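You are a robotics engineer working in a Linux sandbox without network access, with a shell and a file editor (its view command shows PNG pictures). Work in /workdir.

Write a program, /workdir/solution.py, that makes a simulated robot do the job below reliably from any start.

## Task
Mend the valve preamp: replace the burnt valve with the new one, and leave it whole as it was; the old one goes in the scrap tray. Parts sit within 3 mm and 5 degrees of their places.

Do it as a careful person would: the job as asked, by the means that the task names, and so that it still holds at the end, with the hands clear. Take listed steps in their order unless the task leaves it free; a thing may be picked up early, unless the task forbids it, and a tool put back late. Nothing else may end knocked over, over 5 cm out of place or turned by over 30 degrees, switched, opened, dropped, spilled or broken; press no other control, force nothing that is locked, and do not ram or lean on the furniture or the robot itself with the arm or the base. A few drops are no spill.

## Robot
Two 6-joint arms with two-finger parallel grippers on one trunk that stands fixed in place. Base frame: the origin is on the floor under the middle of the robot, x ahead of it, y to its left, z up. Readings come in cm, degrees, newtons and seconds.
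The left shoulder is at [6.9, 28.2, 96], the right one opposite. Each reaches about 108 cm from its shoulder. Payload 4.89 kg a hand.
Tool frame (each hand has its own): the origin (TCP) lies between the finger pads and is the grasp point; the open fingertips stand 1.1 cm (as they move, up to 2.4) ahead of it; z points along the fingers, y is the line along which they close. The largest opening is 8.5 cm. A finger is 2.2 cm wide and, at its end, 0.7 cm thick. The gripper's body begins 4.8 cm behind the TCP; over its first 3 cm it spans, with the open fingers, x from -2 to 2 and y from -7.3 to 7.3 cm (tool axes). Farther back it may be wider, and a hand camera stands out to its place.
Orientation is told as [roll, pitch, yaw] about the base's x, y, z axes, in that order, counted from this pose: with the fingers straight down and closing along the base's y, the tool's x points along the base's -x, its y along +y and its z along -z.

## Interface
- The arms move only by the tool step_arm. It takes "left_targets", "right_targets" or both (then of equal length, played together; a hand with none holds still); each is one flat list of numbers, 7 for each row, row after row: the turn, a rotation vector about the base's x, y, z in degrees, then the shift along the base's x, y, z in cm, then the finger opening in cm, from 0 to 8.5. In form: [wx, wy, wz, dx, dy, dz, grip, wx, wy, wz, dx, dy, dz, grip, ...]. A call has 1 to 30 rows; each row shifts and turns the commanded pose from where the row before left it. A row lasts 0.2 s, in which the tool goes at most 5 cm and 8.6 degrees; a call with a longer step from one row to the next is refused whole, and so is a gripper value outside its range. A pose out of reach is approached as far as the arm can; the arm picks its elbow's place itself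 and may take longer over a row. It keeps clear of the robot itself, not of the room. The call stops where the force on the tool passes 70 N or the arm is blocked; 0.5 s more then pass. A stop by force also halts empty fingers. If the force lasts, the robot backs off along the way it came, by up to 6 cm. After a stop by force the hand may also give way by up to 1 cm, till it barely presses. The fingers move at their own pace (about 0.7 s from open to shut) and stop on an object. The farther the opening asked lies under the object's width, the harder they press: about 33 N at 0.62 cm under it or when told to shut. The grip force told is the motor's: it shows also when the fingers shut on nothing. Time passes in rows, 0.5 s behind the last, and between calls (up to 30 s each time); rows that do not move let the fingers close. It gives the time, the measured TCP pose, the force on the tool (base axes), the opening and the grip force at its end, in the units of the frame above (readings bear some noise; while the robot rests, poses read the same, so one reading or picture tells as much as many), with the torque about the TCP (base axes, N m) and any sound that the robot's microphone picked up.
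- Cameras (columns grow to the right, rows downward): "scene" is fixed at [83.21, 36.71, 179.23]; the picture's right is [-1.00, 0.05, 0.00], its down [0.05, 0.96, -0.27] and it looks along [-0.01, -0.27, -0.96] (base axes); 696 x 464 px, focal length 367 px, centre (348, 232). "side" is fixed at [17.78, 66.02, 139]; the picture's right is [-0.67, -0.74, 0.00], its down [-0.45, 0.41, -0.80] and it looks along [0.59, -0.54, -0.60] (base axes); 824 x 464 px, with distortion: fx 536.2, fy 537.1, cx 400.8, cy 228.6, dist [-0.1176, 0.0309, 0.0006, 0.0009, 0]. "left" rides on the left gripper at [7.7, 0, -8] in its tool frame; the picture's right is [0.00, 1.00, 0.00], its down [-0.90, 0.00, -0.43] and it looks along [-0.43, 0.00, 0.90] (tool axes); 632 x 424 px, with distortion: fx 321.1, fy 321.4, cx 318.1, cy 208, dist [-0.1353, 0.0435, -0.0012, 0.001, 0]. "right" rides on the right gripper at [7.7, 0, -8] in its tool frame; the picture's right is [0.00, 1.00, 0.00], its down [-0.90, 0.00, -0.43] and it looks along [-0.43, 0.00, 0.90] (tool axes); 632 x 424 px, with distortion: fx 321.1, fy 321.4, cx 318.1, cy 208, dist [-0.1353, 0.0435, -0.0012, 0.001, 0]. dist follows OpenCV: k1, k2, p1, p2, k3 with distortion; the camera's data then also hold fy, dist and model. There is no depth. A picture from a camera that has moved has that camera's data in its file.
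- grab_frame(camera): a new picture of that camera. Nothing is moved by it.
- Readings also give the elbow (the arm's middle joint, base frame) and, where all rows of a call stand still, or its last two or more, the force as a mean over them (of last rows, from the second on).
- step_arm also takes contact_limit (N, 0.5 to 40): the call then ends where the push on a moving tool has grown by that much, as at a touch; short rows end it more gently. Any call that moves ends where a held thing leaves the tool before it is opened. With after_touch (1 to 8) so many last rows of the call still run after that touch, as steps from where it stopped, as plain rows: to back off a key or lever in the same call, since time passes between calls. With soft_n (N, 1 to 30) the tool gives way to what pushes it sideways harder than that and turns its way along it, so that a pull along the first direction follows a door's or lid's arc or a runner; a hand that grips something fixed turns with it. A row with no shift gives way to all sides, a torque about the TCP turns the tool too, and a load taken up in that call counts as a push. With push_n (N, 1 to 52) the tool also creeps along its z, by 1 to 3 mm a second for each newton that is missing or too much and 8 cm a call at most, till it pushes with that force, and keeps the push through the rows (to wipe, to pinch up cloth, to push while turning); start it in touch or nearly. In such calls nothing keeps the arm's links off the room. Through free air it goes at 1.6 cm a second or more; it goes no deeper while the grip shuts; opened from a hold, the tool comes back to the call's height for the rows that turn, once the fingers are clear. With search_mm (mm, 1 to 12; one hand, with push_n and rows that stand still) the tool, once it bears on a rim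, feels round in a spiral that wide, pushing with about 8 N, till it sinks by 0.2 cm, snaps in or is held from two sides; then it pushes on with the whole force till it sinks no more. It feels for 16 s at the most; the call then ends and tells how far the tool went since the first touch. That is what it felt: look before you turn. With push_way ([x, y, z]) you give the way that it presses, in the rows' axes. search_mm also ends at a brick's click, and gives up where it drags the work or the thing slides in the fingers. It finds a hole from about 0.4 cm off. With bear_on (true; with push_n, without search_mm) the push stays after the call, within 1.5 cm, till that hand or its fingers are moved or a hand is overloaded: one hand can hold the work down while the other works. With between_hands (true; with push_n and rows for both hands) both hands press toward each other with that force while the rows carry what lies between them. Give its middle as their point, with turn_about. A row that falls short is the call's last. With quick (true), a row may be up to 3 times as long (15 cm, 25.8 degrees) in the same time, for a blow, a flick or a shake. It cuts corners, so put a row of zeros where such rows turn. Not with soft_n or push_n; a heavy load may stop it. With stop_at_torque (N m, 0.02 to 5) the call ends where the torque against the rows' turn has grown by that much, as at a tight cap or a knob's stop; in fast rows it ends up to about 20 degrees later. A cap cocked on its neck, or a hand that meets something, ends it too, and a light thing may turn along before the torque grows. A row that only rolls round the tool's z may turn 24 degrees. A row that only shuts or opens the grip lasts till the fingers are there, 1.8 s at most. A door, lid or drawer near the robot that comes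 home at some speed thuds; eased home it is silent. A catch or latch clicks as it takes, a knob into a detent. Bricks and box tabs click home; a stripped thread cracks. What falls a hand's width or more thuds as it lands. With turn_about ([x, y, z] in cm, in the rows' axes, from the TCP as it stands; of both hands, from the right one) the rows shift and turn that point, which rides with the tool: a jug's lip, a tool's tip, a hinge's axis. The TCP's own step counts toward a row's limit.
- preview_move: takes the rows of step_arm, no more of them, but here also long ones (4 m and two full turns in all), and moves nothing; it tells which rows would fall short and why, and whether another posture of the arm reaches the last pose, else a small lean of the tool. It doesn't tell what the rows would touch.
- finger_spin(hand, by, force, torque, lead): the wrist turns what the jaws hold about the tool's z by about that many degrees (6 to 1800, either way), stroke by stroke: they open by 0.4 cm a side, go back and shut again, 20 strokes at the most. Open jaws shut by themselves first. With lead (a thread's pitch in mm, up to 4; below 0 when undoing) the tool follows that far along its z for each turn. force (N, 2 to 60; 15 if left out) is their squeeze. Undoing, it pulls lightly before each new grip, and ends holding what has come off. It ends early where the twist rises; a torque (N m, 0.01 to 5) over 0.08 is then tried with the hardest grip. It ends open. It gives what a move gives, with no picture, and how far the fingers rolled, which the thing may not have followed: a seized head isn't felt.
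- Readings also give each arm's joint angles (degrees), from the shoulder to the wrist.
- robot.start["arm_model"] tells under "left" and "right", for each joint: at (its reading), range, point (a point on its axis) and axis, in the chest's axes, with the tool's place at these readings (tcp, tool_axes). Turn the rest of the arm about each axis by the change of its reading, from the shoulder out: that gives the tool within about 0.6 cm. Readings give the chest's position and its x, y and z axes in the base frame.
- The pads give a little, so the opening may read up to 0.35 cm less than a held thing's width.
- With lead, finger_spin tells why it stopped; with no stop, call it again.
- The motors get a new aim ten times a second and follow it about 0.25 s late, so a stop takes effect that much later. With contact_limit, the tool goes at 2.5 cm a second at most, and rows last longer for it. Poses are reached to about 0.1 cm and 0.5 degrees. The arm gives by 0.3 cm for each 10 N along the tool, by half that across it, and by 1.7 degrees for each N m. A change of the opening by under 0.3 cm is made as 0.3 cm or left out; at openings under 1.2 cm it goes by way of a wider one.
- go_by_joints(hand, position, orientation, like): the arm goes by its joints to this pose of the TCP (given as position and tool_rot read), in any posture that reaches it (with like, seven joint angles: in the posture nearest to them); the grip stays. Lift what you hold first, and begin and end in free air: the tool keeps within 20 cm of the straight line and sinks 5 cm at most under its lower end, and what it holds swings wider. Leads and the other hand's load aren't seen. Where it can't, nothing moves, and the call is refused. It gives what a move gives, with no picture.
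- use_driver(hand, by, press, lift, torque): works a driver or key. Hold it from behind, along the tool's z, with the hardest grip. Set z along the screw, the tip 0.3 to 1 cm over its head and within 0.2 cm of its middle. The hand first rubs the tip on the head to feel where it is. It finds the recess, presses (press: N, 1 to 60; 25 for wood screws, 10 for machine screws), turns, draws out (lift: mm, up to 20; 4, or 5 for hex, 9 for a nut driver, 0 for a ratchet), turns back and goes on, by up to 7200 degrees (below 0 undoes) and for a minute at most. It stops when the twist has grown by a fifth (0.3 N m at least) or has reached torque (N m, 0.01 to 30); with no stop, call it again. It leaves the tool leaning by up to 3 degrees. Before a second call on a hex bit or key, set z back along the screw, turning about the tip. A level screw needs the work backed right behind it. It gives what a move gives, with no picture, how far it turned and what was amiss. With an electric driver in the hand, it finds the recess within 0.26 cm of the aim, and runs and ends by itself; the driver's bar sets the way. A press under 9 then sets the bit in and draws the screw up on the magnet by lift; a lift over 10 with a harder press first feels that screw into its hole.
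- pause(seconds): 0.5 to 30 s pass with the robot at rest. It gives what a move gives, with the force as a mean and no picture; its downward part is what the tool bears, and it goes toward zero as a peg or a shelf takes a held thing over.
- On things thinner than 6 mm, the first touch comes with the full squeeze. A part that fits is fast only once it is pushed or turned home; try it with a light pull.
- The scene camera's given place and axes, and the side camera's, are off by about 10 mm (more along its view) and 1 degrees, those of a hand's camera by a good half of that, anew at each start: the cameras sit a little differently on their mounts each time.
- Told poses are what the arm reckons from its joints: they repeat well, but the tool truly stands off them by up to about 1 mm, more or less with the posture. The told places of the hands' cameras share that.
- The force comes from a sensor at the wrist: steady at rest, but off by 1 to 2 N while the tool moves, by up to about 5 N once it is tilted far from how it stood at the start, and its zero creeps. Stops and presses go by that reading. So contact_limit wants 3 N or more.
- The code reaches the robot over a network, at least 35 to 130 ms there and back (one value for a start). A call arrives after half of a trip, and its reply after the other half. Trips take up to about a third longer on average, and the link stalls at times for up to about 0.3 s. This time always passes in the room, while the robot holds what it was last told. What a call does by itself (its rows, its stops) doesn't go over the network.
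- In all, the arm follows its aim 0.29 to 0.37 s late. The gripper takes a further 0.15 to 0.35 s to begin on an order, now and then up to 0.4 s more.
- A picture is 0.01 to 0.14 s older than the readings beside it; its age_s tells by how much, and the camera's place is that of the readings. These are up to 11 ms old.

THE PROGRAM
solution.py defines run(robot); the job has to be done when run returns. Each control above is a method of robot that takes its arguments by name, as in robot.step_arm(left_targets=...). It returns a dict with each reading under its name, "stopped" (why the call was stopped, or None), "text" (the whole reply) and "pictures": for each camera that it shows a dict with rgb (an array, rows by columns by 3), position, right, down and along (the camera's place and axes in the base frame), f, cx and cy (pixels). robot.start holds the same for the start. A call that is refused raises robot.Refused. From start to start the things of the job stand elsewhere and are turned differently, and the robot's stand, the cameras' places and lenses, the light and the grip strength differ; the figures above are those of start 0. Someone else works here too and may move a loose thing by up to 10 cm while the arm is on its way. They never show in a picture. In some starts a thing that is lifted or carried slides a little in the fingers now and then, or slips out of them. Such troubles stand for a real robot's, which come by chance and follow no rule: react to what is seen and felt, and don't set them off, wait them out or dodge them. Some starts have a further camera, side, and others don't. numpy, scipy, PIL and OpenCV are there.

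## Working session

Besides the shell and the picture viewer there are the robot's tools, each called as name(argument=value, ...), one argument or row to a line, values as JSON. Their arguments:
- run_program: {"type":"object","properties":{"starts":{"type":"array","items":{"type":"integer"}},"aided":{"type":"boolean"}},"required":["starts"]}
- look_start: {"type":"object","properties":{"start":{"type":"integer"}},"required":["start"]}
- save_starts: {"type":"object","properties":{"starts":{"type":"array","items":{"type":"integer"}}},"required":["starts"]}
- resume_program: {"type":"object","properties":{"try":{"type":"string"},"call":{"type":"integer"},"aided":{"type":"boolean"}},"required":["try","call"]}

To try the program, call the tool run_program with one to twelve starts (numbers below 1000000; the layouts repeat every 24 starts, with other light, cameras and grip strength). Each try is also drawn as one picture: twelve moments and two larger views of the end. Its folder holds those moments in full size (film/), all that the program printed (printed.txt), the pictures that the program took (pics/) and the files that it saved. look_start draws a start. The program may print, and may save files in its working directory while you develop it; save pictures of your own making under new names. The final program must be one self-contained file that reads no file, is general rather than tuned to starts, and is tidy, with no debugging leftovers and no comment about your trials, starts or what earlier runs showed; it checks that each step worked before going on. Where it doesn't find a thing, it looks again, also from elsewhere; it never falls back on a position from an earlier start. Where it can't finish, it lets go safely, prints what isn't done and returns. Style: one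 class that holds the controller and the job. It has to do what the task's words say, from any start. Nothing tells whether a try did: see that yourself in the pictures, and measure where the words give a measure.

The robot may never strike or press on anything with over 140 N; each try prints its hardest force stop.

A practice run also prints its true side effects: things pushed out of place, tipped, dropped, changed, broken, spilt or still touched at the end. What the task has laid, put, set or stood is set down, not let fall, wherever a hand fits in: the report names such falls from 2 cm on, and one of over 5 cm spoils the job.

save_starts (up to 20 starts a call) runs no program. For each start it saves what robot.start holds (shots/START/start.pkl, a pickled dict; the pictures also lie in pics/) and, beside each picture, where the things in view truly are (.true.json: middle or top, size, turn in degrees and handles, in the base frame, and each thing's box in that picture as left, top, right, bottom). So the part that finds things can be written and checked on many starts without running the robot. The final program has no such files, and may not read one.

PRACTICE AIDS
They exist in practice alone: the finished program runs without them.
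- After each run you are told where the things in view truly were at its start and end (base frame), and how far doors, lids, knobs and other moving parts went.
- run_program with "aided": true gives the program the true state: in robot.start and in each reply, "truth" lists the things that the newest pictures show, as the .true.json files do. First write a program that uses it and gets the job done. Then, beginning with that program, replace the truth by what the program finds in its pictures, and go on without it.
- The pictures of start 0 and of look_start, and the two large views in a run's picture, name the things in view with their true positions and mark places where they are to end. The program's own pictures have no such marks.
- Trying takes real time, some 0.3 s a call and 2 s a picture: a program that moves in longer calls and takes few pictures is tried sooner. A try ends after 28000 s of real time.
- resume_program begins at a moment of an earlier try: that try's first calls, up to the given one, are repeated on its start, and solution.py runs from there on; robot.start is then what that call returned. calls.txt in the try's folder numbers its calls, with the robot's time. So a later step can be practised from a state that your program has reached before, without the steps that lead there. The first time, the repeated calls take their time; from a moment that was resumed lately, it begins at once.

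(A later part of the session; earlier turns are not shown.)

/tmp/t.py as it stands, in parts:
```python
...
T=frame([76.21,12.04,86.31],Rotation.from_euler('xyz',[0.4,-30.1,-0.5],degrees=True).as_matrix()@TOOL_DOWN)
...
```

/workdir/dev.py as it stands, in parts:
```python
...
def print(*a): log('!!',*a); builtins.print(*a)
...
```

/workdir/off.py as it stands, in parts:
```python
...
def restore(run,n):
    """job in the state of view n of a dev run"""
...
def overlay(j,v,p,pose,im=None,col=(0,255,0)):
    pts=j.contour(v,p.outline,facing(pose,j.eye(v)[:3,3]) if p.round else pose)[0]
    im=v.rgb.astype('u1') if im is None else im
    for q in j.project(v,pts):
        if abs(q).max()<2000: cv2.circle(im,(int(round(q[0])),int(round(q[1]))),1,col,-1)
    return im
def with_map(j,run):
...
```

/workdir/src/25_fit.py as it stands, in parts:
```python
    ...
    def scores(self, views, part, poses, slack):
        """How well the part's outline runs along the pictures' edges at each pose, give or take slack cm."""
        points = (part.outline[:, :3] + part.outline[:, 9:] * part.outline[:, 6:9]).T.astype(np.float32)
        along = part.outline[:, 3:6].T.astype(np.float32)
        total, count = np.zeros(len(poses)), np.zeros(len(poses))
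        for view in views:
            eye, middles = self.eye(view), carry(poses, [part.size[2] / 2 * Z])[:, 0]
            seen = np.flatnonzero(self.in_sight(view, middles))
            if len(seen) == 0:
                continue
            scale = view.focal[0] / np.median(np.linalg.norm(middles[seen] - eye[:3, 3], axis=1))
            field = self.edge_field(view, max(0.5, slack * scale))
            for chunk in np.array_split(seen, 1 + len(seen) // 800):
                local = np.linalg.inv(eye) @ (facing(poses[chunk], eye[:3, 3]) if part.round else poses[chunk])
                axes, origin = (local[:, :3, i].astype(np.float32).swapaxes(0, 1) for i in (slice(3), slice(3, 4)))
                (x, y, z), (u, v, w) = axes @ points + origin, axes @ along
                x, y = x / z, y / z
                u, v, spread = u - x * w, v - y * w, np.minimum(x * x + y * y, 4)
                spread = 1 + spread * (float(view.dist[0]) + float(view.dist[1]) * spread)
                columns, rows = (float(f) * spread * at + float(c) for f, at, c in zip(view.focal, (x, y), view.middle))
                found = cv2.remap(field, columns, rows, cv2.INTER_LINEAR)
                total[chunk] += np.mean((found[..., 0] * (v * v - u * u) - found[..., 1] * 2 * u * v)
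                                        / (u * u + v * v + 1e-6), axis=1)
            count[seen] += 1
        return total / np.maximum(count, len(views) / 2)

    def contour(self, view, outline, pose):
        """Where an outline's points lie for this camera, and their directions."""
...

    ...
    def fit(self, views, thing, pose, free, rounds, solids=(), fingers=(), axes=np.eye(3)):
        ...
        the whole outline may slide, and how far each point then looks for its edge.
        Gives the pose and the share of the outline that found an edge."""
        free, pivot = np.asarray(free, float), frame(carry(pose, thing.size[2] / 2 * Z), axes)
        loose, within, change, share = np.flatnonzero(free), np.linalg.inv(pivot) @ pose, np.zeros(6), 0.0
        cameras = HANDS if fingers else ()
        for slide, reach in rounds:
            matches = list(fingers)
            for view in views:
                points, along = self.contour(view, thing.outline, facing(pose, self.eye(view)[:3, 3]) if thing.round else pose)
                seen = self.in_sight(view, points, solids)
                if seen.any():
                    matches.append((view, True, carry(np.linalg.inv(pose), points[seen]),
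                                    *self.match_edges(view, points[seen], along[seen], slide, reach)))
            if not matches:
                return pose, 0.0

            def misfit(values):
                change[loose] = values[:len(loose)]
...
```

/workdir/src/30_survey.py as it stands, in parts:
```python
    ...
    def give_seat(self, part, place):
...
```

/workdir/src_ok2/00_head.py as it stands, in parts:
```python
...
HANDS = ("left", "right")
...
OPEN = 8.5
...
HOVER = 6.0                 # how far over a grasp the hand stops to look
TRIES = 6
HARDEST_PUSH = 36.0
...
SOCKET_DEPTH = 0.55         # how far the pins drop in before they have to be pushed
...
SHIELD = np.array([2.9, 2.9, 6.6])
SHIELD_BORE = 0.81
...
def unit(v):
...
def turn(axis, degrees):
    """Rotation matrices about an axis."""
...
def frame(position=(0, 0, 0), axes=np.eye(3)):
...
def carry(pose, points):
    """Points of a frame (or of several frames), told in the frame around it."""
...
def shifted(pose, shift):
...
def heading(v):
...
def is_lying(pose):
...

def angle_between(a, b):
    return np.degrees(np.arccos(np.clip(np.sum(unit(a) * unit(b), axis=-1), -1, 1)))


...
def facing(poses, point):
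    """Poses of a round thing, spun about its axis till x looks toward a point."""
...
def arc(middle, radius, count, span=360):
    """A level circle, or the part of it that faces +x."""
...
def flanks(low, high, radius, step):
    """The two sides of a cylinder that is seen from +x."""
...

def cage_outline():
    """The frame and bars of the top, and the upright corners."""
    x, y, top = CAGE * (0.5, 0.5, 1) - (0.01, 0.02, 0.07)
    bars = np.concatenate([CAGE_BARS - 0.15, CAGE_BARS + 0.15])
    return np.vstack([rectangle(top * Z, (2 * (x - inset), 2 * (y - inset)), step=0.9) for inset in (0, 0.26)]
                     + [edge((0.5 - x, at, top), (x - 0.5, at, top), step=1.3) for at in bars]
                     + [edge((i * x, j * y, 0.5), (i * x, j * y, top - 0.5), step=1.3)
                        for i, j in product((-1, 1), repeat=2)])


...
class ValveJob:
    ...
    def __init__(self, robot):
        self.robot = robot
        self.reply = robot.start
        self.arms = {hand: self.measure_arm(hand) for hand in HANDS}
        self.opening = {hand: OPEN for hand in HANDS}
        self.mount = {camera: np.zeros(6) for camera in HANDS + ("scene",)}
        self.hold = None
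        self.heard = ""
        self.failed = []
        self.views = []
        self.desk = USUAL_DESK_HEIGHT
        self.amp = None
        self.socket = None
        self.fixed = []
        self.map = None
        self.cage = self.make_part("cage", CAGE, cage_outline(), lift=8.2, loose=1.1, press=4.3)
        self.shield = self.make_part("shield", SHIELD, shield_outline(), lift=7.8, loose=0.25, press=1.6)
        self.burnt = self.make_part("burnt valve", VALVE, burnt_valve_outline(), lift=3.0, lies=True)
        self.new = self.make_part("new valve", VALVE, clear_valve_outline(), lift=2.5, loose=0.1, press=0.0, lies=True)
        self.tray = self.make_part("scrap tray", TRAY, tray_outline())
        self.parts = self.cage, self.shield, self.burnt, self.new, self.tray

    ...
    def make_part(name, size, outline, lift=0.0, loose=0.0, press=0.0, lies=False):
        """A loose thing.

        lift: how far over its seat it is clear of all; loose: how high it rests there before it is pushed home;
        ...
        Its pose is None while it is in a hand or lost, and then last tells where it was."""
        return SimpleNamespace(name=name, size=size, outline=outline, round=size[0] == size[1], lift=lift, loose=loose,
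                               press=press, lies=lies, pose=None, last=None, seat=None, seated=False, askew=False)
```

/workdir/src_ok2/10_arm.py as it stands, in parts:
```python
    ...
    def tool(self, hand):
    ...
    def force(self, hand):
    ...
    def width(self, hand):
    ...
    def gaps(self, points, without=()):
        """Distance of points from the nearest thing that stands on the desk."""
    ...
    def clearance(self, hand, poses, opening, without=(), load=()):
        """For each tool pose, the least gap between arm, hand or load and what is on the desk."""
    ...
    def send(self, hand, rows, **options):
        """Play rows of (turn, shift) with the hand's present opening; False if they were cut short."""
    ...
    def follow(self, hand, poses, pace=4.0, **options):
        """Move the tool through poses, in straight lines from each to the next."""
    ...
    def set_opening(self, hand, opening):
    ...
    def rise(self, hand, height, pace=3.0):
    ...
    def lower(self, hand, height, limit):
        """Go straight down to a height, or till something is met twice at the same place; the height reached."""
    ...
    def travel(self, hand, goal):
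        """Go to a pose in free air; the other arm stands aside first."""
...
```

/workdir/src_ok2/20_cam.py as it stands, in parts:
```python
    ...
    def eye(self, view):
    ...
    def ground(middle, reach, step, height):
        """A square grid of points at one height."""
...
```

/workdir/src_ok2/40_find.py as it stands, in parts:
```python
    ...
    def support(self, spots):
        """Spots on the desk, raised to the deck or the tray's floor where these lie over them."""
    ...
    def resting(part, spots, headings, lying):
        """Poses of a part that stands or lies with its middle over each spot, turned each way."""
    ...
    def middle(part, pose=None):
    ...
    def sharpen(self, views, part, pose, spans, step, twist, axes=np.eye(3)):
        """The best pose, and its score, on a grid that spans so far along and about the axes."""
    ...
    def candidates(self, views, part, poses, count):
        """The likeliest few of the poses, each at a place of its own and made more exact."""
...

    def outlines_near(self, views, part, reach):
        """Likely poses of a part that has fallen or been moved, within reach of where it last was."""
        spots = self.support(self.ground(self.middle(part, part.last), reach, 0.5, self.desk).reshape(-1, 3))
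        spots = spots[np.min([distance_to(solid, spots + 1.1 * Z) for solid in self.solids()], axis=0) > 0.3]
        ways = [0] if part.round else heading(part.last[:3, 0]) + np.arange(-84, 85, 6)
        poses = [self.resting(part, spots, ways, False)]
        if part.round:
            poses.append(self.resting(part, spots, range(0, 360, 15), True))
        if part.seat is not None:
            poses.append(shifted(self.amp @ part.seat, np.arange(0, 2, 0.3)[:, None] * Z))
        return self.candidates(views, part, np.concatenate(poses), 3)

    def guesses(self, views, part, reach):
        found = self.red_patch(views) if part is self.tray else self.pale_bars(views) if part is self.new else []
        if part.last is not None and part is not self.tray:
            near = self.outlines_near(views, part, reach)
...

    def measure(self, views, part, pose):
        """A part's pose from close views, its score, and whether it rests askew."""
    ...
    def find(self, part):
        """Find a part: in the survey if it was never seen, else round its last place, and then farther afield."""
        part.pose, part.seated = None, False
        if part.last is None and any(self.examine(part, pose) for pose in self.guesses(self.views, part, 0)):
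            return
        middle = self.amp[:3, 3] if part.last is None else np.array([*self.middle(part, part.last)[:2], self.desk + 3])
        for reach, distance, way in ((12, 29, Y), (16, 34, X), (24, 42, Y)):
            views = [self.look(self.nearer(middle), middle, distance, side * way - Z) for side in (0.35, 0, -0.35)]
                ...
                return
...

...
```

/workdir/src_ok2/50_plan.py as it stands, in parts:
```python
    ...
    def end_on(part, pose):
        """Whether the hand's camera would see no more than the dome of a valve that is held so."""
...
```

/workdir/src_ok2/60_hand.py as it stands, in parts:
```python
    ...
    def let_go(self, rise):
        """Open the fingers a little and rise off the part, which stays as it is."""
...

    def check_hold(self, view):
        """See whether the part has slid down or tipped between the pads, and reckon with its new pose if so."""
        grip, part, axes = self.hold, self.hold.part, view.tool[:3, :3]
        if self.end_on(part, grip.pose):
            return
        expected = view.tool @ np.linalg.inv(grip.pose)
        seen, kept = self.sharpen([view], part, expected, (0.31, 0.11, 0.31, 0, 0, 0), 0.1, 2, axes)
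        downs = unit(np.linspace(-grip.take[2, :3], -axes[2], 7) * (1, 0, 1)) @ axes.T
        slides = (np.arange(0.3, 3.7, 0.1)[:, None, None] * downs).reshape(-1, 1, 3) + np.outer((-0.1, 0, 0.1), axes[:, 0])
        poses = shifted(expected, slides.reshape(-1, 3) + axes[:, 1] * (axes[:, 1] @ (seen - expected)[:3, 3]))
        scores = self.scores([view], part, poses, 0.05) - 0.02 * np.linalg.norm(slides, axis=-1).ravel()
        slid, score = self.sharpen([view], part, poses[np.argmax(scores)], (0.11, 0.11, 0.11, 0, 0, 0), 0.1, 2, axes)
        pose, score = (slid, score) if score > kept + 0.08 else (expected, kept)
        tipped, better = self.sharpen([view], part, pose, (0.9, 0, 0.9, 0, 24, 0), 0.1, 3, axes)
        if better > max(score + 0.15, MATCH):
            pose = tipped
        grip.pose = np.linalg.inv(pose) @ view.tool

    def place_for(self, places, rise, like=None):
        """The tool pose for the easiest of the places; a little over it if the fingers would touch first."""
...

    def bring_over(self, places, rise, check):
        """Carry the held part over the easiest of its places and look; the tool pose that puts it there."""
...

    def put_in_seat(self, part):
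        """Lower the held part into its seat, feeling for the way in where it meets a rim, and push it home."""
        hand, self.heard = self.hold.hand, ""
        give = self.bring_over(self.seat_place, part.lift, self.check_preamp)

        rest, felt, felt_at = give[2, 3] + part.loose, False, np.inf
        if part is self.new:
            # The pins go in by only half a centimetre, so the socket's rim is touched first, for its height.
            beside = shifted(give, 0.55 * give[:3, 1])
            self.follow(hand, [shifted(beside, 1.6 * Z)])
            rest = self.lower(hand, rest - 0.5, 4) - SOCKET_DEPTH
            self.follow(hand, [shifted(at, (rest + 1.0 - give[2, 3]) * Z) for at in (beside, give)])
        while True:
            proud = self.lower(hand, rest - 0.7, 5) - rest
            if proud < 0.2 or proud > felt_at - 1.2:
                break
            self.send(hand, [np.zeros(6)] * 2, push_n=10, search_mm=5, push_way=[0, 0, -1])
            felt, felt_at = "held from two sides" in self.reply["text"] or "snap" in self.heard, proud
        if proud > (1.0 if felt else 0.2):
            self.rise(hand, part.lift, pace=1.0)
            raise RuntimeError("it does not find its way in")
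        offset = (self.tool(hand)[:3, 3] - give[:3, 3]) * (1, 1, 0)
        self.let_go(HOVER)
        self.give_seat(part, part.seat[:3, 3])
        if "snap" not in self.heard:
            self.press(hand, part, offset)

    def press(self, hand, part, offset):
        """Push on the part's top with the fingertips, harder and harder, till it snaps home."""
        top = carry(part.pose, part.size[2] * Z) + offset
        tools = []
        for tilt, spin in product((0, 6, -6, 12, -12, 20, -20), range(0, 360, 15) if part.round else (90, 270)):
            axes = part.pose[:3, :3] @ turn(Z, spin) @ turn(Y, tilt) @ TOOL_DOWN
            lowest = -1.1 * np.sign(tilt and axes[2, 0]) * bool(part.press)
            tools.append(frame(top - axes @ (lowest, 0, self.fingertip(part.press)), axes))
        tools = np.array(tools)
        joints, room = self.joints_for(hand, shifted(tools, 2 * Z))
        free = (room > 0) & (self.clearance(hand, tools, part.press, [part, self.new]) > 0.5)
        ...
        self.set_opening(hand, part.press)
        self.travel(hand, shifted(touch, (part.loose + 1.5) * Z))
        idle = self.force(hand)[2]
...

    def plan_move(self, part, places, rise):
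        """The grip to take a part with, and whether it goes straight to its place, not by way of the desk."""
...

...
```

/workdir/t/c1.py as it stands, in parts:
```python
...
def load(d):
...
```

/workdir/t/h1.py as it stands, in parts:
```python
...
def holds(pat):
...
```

```bash
cd /workdir && cat t/h1.py | head -20; python3 - <<'EOF'
p='src/60_hand.py'; s=open(p).read()
a=s.index("    def check_hold("); b=s.index("    def place_for(")
s=s[:a]+'''    def check_hold(self, view):
        """See whether the part has slid between the pads, a little any way or far down, and reckon with that."""
        grip, part, axes = self.hold, self.hold.part, view.tool[:3, :3]
        if self.end_on(part, grip.pose):
            return
        expected = view.tool @ np.linalg.inv(grip.pose)
        seen, kept = self.sharpen([view], part, expected, (0.21, 0.11, 0.21, 0, 0, 0), 0.1, 2, axes)
        downs = unit(np.linspace(-grip.take[2, :3], -axes[2], 7) * (1, 0, 1))
        far = (np.arange(1, 3.7, 0.1)[:, None, None] * downs).reshape(-1, 1, 3) + np.outer((-0.1, 0, 0.1), X)
        slides = np.vstack([self.ground((0, 0), 1, 0.1, 0).reshape(-1, 3)[:, (0, 2, 1)], far.reshape(-1, 3)])
        poses = shifted(expected, (slides + Y * (axes[:, 1] @ (seen - expected)[:3, 3])) @ axes.T)
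        scores = self.scores([view], part, poses, 0.05) - 0.02 * np.linalg.norm(slides, axis=-1)
        slid, score = self.sharpen([view], part, poses[np.argmax(scores)], (0.11, 0.11, 0.11, 0, 0, 0), 0.1, 2, axes)
        if score > kept + 0.08:
            grip.pose = np.linalg.inv(slid) @ view.tool

'''+s[b:]
open(p,'w').write(s)
EOF
cat > t/h5.py <<'EOF'
from t.h1 import *
for a in sys.argv[1:]:
    N=0
    for d,n,j,v,p,pose,t in holds(a):
        if '020_start59' in d+a or d.endswith('59'): j.mount['left']=j.mount['left']+[0.35,0.32,0.33,0.66,-0.62,-0.03]
        if t['tilt']<5 and angle_between(pose[:3,2],Z)>6: continue
        N+=1
        j.hold.take=v.tool if p.name in('cage','shield') else None
        if j.hold.take is None:
            q=p.last; j.hold.take=q@j.hold.pose
            if is_lying(q): j.hold.take=min((facing(q,q[:3,3]+(0.01,0,1))@frame(axes=turn(Z,a))@j.hold.pose for a in (0,180)),key=lambda T:T[2,2])
        sc=[]; o=j.sharpen
        def sh(*a,**k):
            r=o(*a,**k); sc.append(round(r[1],2)); return r
        j.sharpen=sh; t0=time.time(); j.check_hold(v); new=v.tool@np.linalg.inv(j.hold.pose)
        e=t['centre']-j.middle(p,pose); ch=not np.allclose(new,pose)
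        if ch or np.abs(e).max()>.35 or sc and (sc[1]-sc[0]>.04): print(d,n,p.name,*sc,'true-exp',e,'CHANGED' if ch else '',t['centre']-j.middle(p,new) if ch else '')
    print(N)
EOF
./py -m t.h5 019 > /tmp/a & ./py -m t.h5 020 >/tmp/b; wait; cat /tmp/a /tmp/b
```

```text
from off import *
NM={'cage':'valve cage','shield':'valve shield'}
def holds(pat):
  for d in sorted(glob.glob(f'runs/{pat}*')):
    for f in sorted(glob.glob(d+'/v*.pkl')):
        n=int(f.split('/v')[1][:-4]); S=pickle.load(open(f,'rb'))
        if S['state']['hold']:
            j,v=restore(d[5:],n); p=j.hold.part; pose=v.tool@np.linalg.inv(j.hold.pose); m=j.middle(p,pose)
            T=[t for t in v.truth or [] if t['name']==NM.get(p.name,p.name) and 'centre' in t]
            if T: yield d[5:],n,j,v,p,pose,min(T,key=lambda t:np.linalg.norm(m-t['centre']))
if __name__=='__main__':
  for a in sys.argv[1:]:
    for d,n,j,v,p,pose,t in holds(a):
        e=t['centre']-j.middle(p,pose)
        if np.abs(e).max()>.25 or abs(t['tilt']-angle_between(pose[:3,2],Z))>3: print(d,n,p.name,'true-exp',e,'tool',e@v.tool[:3,:3],'tilt',round(angle_between(pose[:3,2],Z)),t['tilt'],'toolz',v.tool[:3,2])
019_start48 25 cage 0.1 0.23 true-exp [-0.01 -0.09 -0.44] CHANGED [-0.01  0.02  0.06]
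019_start50 30 new valve 0.44 0.45 true-exp [0.36 0.45 0.29]  
019_start50 38 cage 0.1 0.46 true-exp [ 0.04 -0.15 -3.01] CHANGED [ 0.04  0.05 -0.01]
019_start50 39 cage 0.31 0.36 true-exp [ 0.03 -1.17 -1.56]  
019_start50 40 cage 0.45 0.52 true-exp [ 0.09  0.08 -1.29]  
019_start50 41 cage 0.6 0.66 true-exp [ 0.02 -0.08  0.08]  
019_start50 42 cage 0.54 0.59 true-exp [ 0.09 -0.71 -0.07]  
019_start50 43 cage 0.28 0.32 true-exp [-0.54  0.3  -1.89]  
019_start51 37 cage 0.21 0.21 true-exp [ 0.09  0.44 -0.13]  
59
020_start50 37 cage 0.11 0.46 true-exp [ 0.03  0.19 -3.02] CHANGED [0.02 0.09 0.08]
020_start55 29 new valve 0.45 0.45 true-exp [-0.38 -0.21 -0.11]  
020_start55 33 cage 0.22 0.22 true-exp [ 0.03 -0.41  0.01]  
020_start57 29 new valve 0.32 0.42 true-exp [-0.15  0.14 -0.22] CHANGED [ 0.35 -0.7  -0.16]
020_start58 20 cage 0.54 0.56 true-exp [-0.04  0.63 -0.42]  
020_start58 21 cage 0.18 0.21 true-exp [-0.1   0.59  3.2 ]  
020_start58 22 cage 0.48 0.53 true-exp [0.01 2.45 2.97]  
020_start58 23 cage 0.21 0.41 true-exp [ 0.01 -2.51  4.22] CHANGED [ 0.11 -2.79  3.13]
020_start58 24 cage 0.51 0.59 true-exp [-0.01 -3.67  4.31]  
020_start58 57 cage 0.14 0.32 true-exp [-0.02  0.03 -0.6 ] CHANGED [-0.02  0.05  0.1 ]
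020_start58 58 cage 0.46 0.5 true-exp [-0.05  0.24 -0.92]  
020_start58 59 cage 0.45 0.52 true-exp [-0.04  0.38 -0.97]  
020_start58 60 cage 0.15 0.2 true-exp [-0.1   0.3   2.74]  
020_start58 61 cage 0.44 0.58 true-exp [-0.06 -0.93  1.17] CHANGED [ 0.04 -2.    1.65]
020_start58 62 cage 0.19 0.19 true-exp [-0.03  0.72  4.06]  
020_start58 63 cage 0.32 0.44 true-exp [ 0.01 -1.9   3.75] CHANGED [ 0.21 -2.33  4.38]
020_start58 64 cage 0.62 0.62 true-exp [-0.06 -2.79  4.6 ]  
020_start58 68 cage 0.12 0.28 true-exp [-0.07  0.01 -0.62] CHANGED [-0.07  0.02 -0.01]
020_start58 69 cage 0.46 0.5 true-exp [-0.06  0.23 -0.91]  
020_start58 76 cage 0.13 0.34 true-exp [-0.04  0.07 -1.08] CHANGED [-0.04  0.17  0.  ]
020_start59 34 shield 0.17 0.42 true-exp [-0.05 -0.08  0.55] CHANGED [-0.21  0.04  0.15]
020_start60 20 cage 0.55 0.61 true-exp [ 0.17 -0.74 -0.09]  
020_start60 21 cage 0.12 0.19 true-exp [ 0.2  -0.72  2.76]  
020_start60 22 cage 0.64 0.71 true-exp [ 0.42 -1.68  3.28]  
100
```

```bash
cd /workdir && sed -i 's/(0.21, 0.11, 0.21, 0, 0, 0)/(0.31, 0.11, 0.31, 0, 0, 0)/; s/if score > kept + 0.08:/if score > kept + 0.1:/' src/60_hand.py; ./py -m t.h5 019 > /tmp/a & ./py -m t.h5 020 >/tmp/b; wait; cat /tmp/a /tmp/b | grep -v -e 'start58 [26][0-4]' -e 'start60' -e '019_start50 [34][9012]'
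```

```text
019_start48 25 cage 0.12 0.23 true-exp [-0.01 -0.09 -0.44] CHANGED [-0.01  0.02  0.06]
019_start50 38 cage 0.11 0.46 true-exp [ 0.04 -0.15 -3.01] CHANGED [ 0.04  0.05 -0.01]
019_start50 43 cage 0.29 0.32 true-exp [-0.54  0.3  -1.89]  
019_start51 37 cage 0.21 0.21 true-exp [ 0.09  0.44 -0.13]  
59
020_start50 37 cage 0.11 0.46 true-exp [ 0.03  0.19 -3.02] CHANGED [0.02 0.09 0.08]
020_start55 29 new valve 0.45 0.45 true-exp [-0.38 -0.21 -0.11]  
020_start55 33 cage 0.22 0.22 true-exp [ 0.03 -0.41  0.01]  
020_start57 29 new valve 0.35 0.42 true-exp [-0.15  0.14 -0.22]  
020_start58 57 cage 0.16 0.32 true-exp [-0.02  0.03 -0.6 ] CHANGED [-0.02  0.05  0.1 ]
020_start58 58 cage 0.46 0.5 true-exp [-0.05  0.24 -0.92]  
020_start58 59 cage 0.45 0.52 true-exp [-0.04  0.38 -0.97]  
020_start58 68 cage 0.17 0.28 true-exp [-0.07  0.01 -0.62] CHANGED [-0.07  0.02 -0.01]
020_start58 69 cage 0.46 0.5 true-exp [-0.06  0.23 -0.91]  
020_start58 76 cage 0.17 0.34 true-exp [-0.04  0.07 -1.08] CHANGED [-0.04  0.17  0.  ]
020_start59 34 shield 0.39 0.42 true-exp [-0.05 -0.08  0.55]  
100
```

```bash
cd /workdir && python3 - <<'EOF'
def sub(p,*pairs):
    s=open(p).read()
    for a,b in zip(pairs[::2],pairs[1::2]):
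        assert s.count(a)==1,(p,a,s.count(a)); s=s.replace(a,b)
    open(p,'w').write(s)
open('ed.py','w').write('''def sub(p,*pairs):
    p=[f for f in __import__('glob').glob('/workdir/src/*.py') if p in f][0]
    s=open(p).read()
    for a,b in zip(pairs[::2],pairs[1::2]):
        if isinstance(a,tuple):
            i=s.index(a[0]); k=s.index(a[1],i) if a[1] else len(s); s=s[:i]+b+s[k:]
        else:
            assert s.count(a)==1,(p,a,s.count(a)); s=s.replace(a,b)
    open(p,'w').write(s)
''')
from ed import sub
sub('60_hand',
"        seen, kept = self.sharpen([view], part, expected, (0.31, 0.11, 0.31, 0, 0, 0), 0.1, 2, axes)\n",
"        blur = 0.31 if part.lies else 0.21\n        seen, kept = self.sharpen([view], part, expected, (blur, 0.11, blur, 0, 0, 0), 0.1, 2, axes)\n",
("    def put_in_seat(","    def press("),'''    def put_in_seat(self, part):
        """Lower the held part into its seat, let go and push it home."""
        hand, self.heard = self.hold.hand, ""
        give = self.bring_over(self.seat_place, part.lift, self.check_preamp)
        rest = give[2, 3] + part.loose
        if part is self.new:
            # The pins go in by only half a centimetre, so the socket's rim is touched first, for its height.
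            beside = shifted(give, 0.55 * give[:3, 1])
            self.follow(hand, [shifted(beside, 1.6 * Z)])
            rest = self.lower(hand, rest - 0.5, 4) - SOCKET_DEPTH
            self.follow(hand, [shifted(at, (rest + 1.0 - give[2, 3]) * Z) for at in (beside, give)])
        if not self.feel_in(hand, rest):
            self.rise(hand, part.lift, pace=1.0)
            raise RuntimeError("it does not find its way in")
        offset = (self.tool(hand)[:3, 3] - give[:3, 3]) * (1, 1, 0)
        self.let_go(HOVER)
        self.give_seat(part, part.seat[:3, 3])
        if "snap" not in self.heard:
            self.press(hand, part, offset)

    def feel_in(self, hand, rest):
        """Lower the tool to the height at which its part rests in the seat, feeling round where it meets a rim."""
        for _ in range(5):
            proud = self.lower(hand, rest - 0.7, 5) - rest
            if proud < 0.2:
                return True
            start = self.tool(hand)
            self.send(hand, [np.zeros(6)] * 2, push_n=10, search_mm=5, push_way=[0, 0, -1])
            went = (self.tool(hand) - start)[:3, 3]
            snug = "held from two sides" in self.reply["text"] and np.linalg.norm(went) < 0.12
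            if "snap" in self.heard or snug and proud < 1:
                return True
            if went[2] > -0.15:
                self.follow(hand, [shifted(at, 0.3 * Z) for at in (self.tool(hand), shifted(start, -0.12 * unit(went)))])
        return False

''',
("        self.travel(hand, shifted(touch, (part.loose","    def plan_move("),'''        self.travel(hand, shifted(touch, 2.5 * Z))
        idle = self.force(hand)[2]
        proud = self.lower(hand, touch[2, 3] - 0.7, 4) - touch[2, 3]
        for _ in range(20):
            if abs(proud) > 0.5 or "snap" in self.heard or self.force(hand)[2] - idle > HARDEST_PUSH:
                break
            self.send(hand, [(0, 0, 0, 0, 0, -0.2)])
        self.follow(hand, [shifted(touch, 3 * Z)], pace=1.0)
        if "snap" not in self.heard:
            part.pose, part.seated = shifted(part.pose, max(proud, 0) * Z), False
            raise RuntimeError("it does not snap home")

''')
sub('00_head',"TRIES = 6","TRIES = 8",
'''def cage_outline():''','''def lying_shield_outline():
    """Seen from its side, the ring at its top would match any straight edge, so little of it is used."""
    top, radius = SHIELD[2] * Z, SHIELD[0] / 2
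    return np.vstack([arc(top, radius, 7, 150), arc(top, SHIELD_BORE, 6), flanks(0.2, 6.4, radius, 0.44),
                      arc(0 * Z, radius, 7, 150)])


def cage_outline():''',
'''        self.parts = self.cage,''','''        self.shield.lying_outline = lying_shield_outline()
        self.parts = self.cage,''',
'''outline=outline, round=size[0] == size[1], lift=lift, loose=loose,
                               press=press, lies=lies, pose=None, last=None, seat=None, seated=False, askew=False)''',
'''outline=outline, lying_outline=outline, round=size[0] == size[1],
                               lift=lift, loose=loose, press=press, lies=lies,
                               pose=None, last=None, seat=None, seated=False, askew=False)''',
'''def angle_between(''','''def outline_at(thing, pose):
    return thing.lying_outline if is_lying(pose) else thing.outline


def angle_between(''')
sub('25_fit','''        points = (part.outline[:, :3] + part.outline[:, 9:] * part.outline[:, 6:9]).T.astype(np.float32)
        along = part.outline[:, 3:6].T.astype(np.float32)
''','''        outline = outline_at(part, poses[0]).T.astype(np.float32)
        points, along = outline[:3] + outline[9:] * outline[6:9], outline[3:6]
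''',
'''                points, along = self.contour(view, thing.outline, facing(pose, self.eye(view)[:3, 3]) if thing.round else pose)
''','''                turned = facing(pose, self.eye(view)[:3, 3]) if thing.round else pose
                points, along = self.contour(view, outline_at(thing, pose), turned)
''')
sub('40_find',("    def outlines_near(","    def guesses("),'''    def outlines_near(self, views, part, reach):
        """Likely poses of a part that has fallen or been moved: at its seat, or in free room near where it last was."""
        spots = self.support(self.ground(self.middle(part, part.last), reach, 0.5, self.desk).reshape(-1, 3))
        spots, found = spots[self.gaps(spots + 1.1 * Z) > 0.2], []
        standing = [0] if part.round else heading(part.last[:3, 0]) + np.arange(-84, 85, 6)
        for ways, lying in [(standing, False)] + [(range(0, 360, 15), True)] * part.round:
            poses = self.resting(part, spots, ways, lying)
            if lying:
                poses = poses[self.gaps(carry(poses, np.outer((1.2, part.size[2] - 1.2), Z))).min(axis=1) > 0.2]
            found += self.candidates(views, part, poses, 2)
        if part.seat is not None:
            found += self.candidates(views, part, shifted(self.amp @ part.seat, np.outer(np.arange(0, 2, 0.15), Z)), 1)
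        return sorted(found, key=lambda entry: -entry[1])[:3]

''',
'''        part.pose, part.seated = None, False
        if part.last is None and''','''        part.pose, part.seated = None, False
        for hand in HANDS:
            if self.hold is None or self.hold.hand != hand:
                self.set_opening(hand, OPEN)
        if part.last is None and''')
EOF
sed -i 's/pts=j.contour(v,p.outline,facing/pts=j.contour(v,outline_at(p,pose),facing/' off.py
cat > t/f1.py <<'EOF'
from off import *
# replay find's wide views
for run,ns in (('020_start59',(35,36,37)),('020_start62',(36,37,38)),('020_start58',(40,41,42))):
    j,v=restore(run,ns[0]); with_map(j,run); V=[restore(run,n)[1] for n in ns]; t=time.time()
    F=j.outlines_near(V,j.shield,12); print(run,'%.1fs'%(time.time()-t),[(j.middle(j.shield,p),is_lying(p),round(s,2)) for p,s in F])
for run,n,mid in (('020_start59',49,[95.87,-4.28,72.52]),('020_start62',44,[81.17,1.47,77.24])):
    j,v=restore(run,n); V=[restore(run,k)[1] for k in (n,n+1)]; p=j.shield.pose; j.shield.pose=None; print(j.measure(V,j.shield,p)[1:])
EOF
./py t/f1.py
```

```text
Traceback (most recent call last):
  File "/workdir/t/f1.py", line 5, in <module>
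    F=j.outlines_near(V,j.shield,12); print(run,'%.1fs'%(time.time()-t),[(j.middle(j.shield,p),is_lying(p),round(s,2)) for p,s in F])
  File "sol", line 1013, in outlines_near
TypeError: can't multiply sequence by non-int of type 'numpy.bool'
```

```bash
cd /workdir && python3 - <<'EOF'
from ed import sub
sub('40_find','''        standing = [0] if part.round else heading(part.last[:3, 0]) + np.arange(-84, 85, 6)
        for ways, lying in [(standing, False)] + [(range(0, 360, 15), True)] * part.round:
            poses = self.resting(part, spots, ways, lying)
            if lying:
                poses = poses[self.gaps(carry(poses, np.outer((1.2, part.size[2] - 1.2), Z))).min(axis=1) > 0.2]
            found += self.candidates(views, part, poses, 2)
''','''        ways = [0] if part.round else heading(part.last[:3, 0]) + np.arange(-84, 85, 6)
        found = self.candidates(views, part, self.resting(part, spots, ways, False), 2)
        if part.round:
            poses = self.resting(part, spots, range(0, 360, 15), True)
            ends = carry(poses, np.outer((1.2, part.size[2] - 1.2), Z))
            found += self.candidates(views, part, poses[self.gaps(ends).min(axis=1) > 0.2], 2)
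''',"spots, found = spots[self.gaps(spots + 1.1 * Z) > 0.2], []","spots = spots[self.gaps(spots + 1.1 * Z) > 0.2]",
'''        for hand in HANDS:
            if self.hold is None or self.hold.hand != hand:
                self.set_opening(hand, OPEN)
''','')
sub('20_cam',"self.clearance(hand, batch, self.width(hand), load=self.load(hand)) > 2","self.clearance(hand, batch, OPEN, load=self.load(hand)) > 2",
'''                self.travel(hand, pose)
''','''                self.travel(hand, pose)
                if self.hold is None:
                    self.set_opening(hand, OPEN)
''')
EOF
./py t/f1.py
```

```text
020_start59 1.3s [(array([87.47,  9.3 , 79.92]), np.False_, np.float64(0.59)), (array([94.87, -2.7 , 72.52]), np.True_, np.float64(0.39)), (array([75.17,  6.3 , 72.52]), np.True_, np.float64(0.29))]
020_start62 1.2s [(array([81.96,  4.28, 79.99]), np.False_, np.float64(0.6)), (array([78.26, -8.32, 72.84]), np.True_, np.float64(0.39)), (array([69.96,  0.93, 72.44]), np.True_, np.float64(0.27))]
020_start58 1.1s [(array([87.03, -0.61, 80.1 ]), np.False_, np.float64(0.6)), (array([86.38, -5.76, 77.2 ]), np.True_, np.float64(0.31)), (array([84.53, -0.06, 77.2 ]), np.True_, np.float64(0.3))]
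(np.float64(0.2896547019481659), True)
(np.float64(0.38431382179260254), True)
```

```bash
cd /workdir && cat src/*.py dev.py > solution.py && python3 -c "import ast;ast.parse(open('solution.py').read())"
```

```text
(no output)
```

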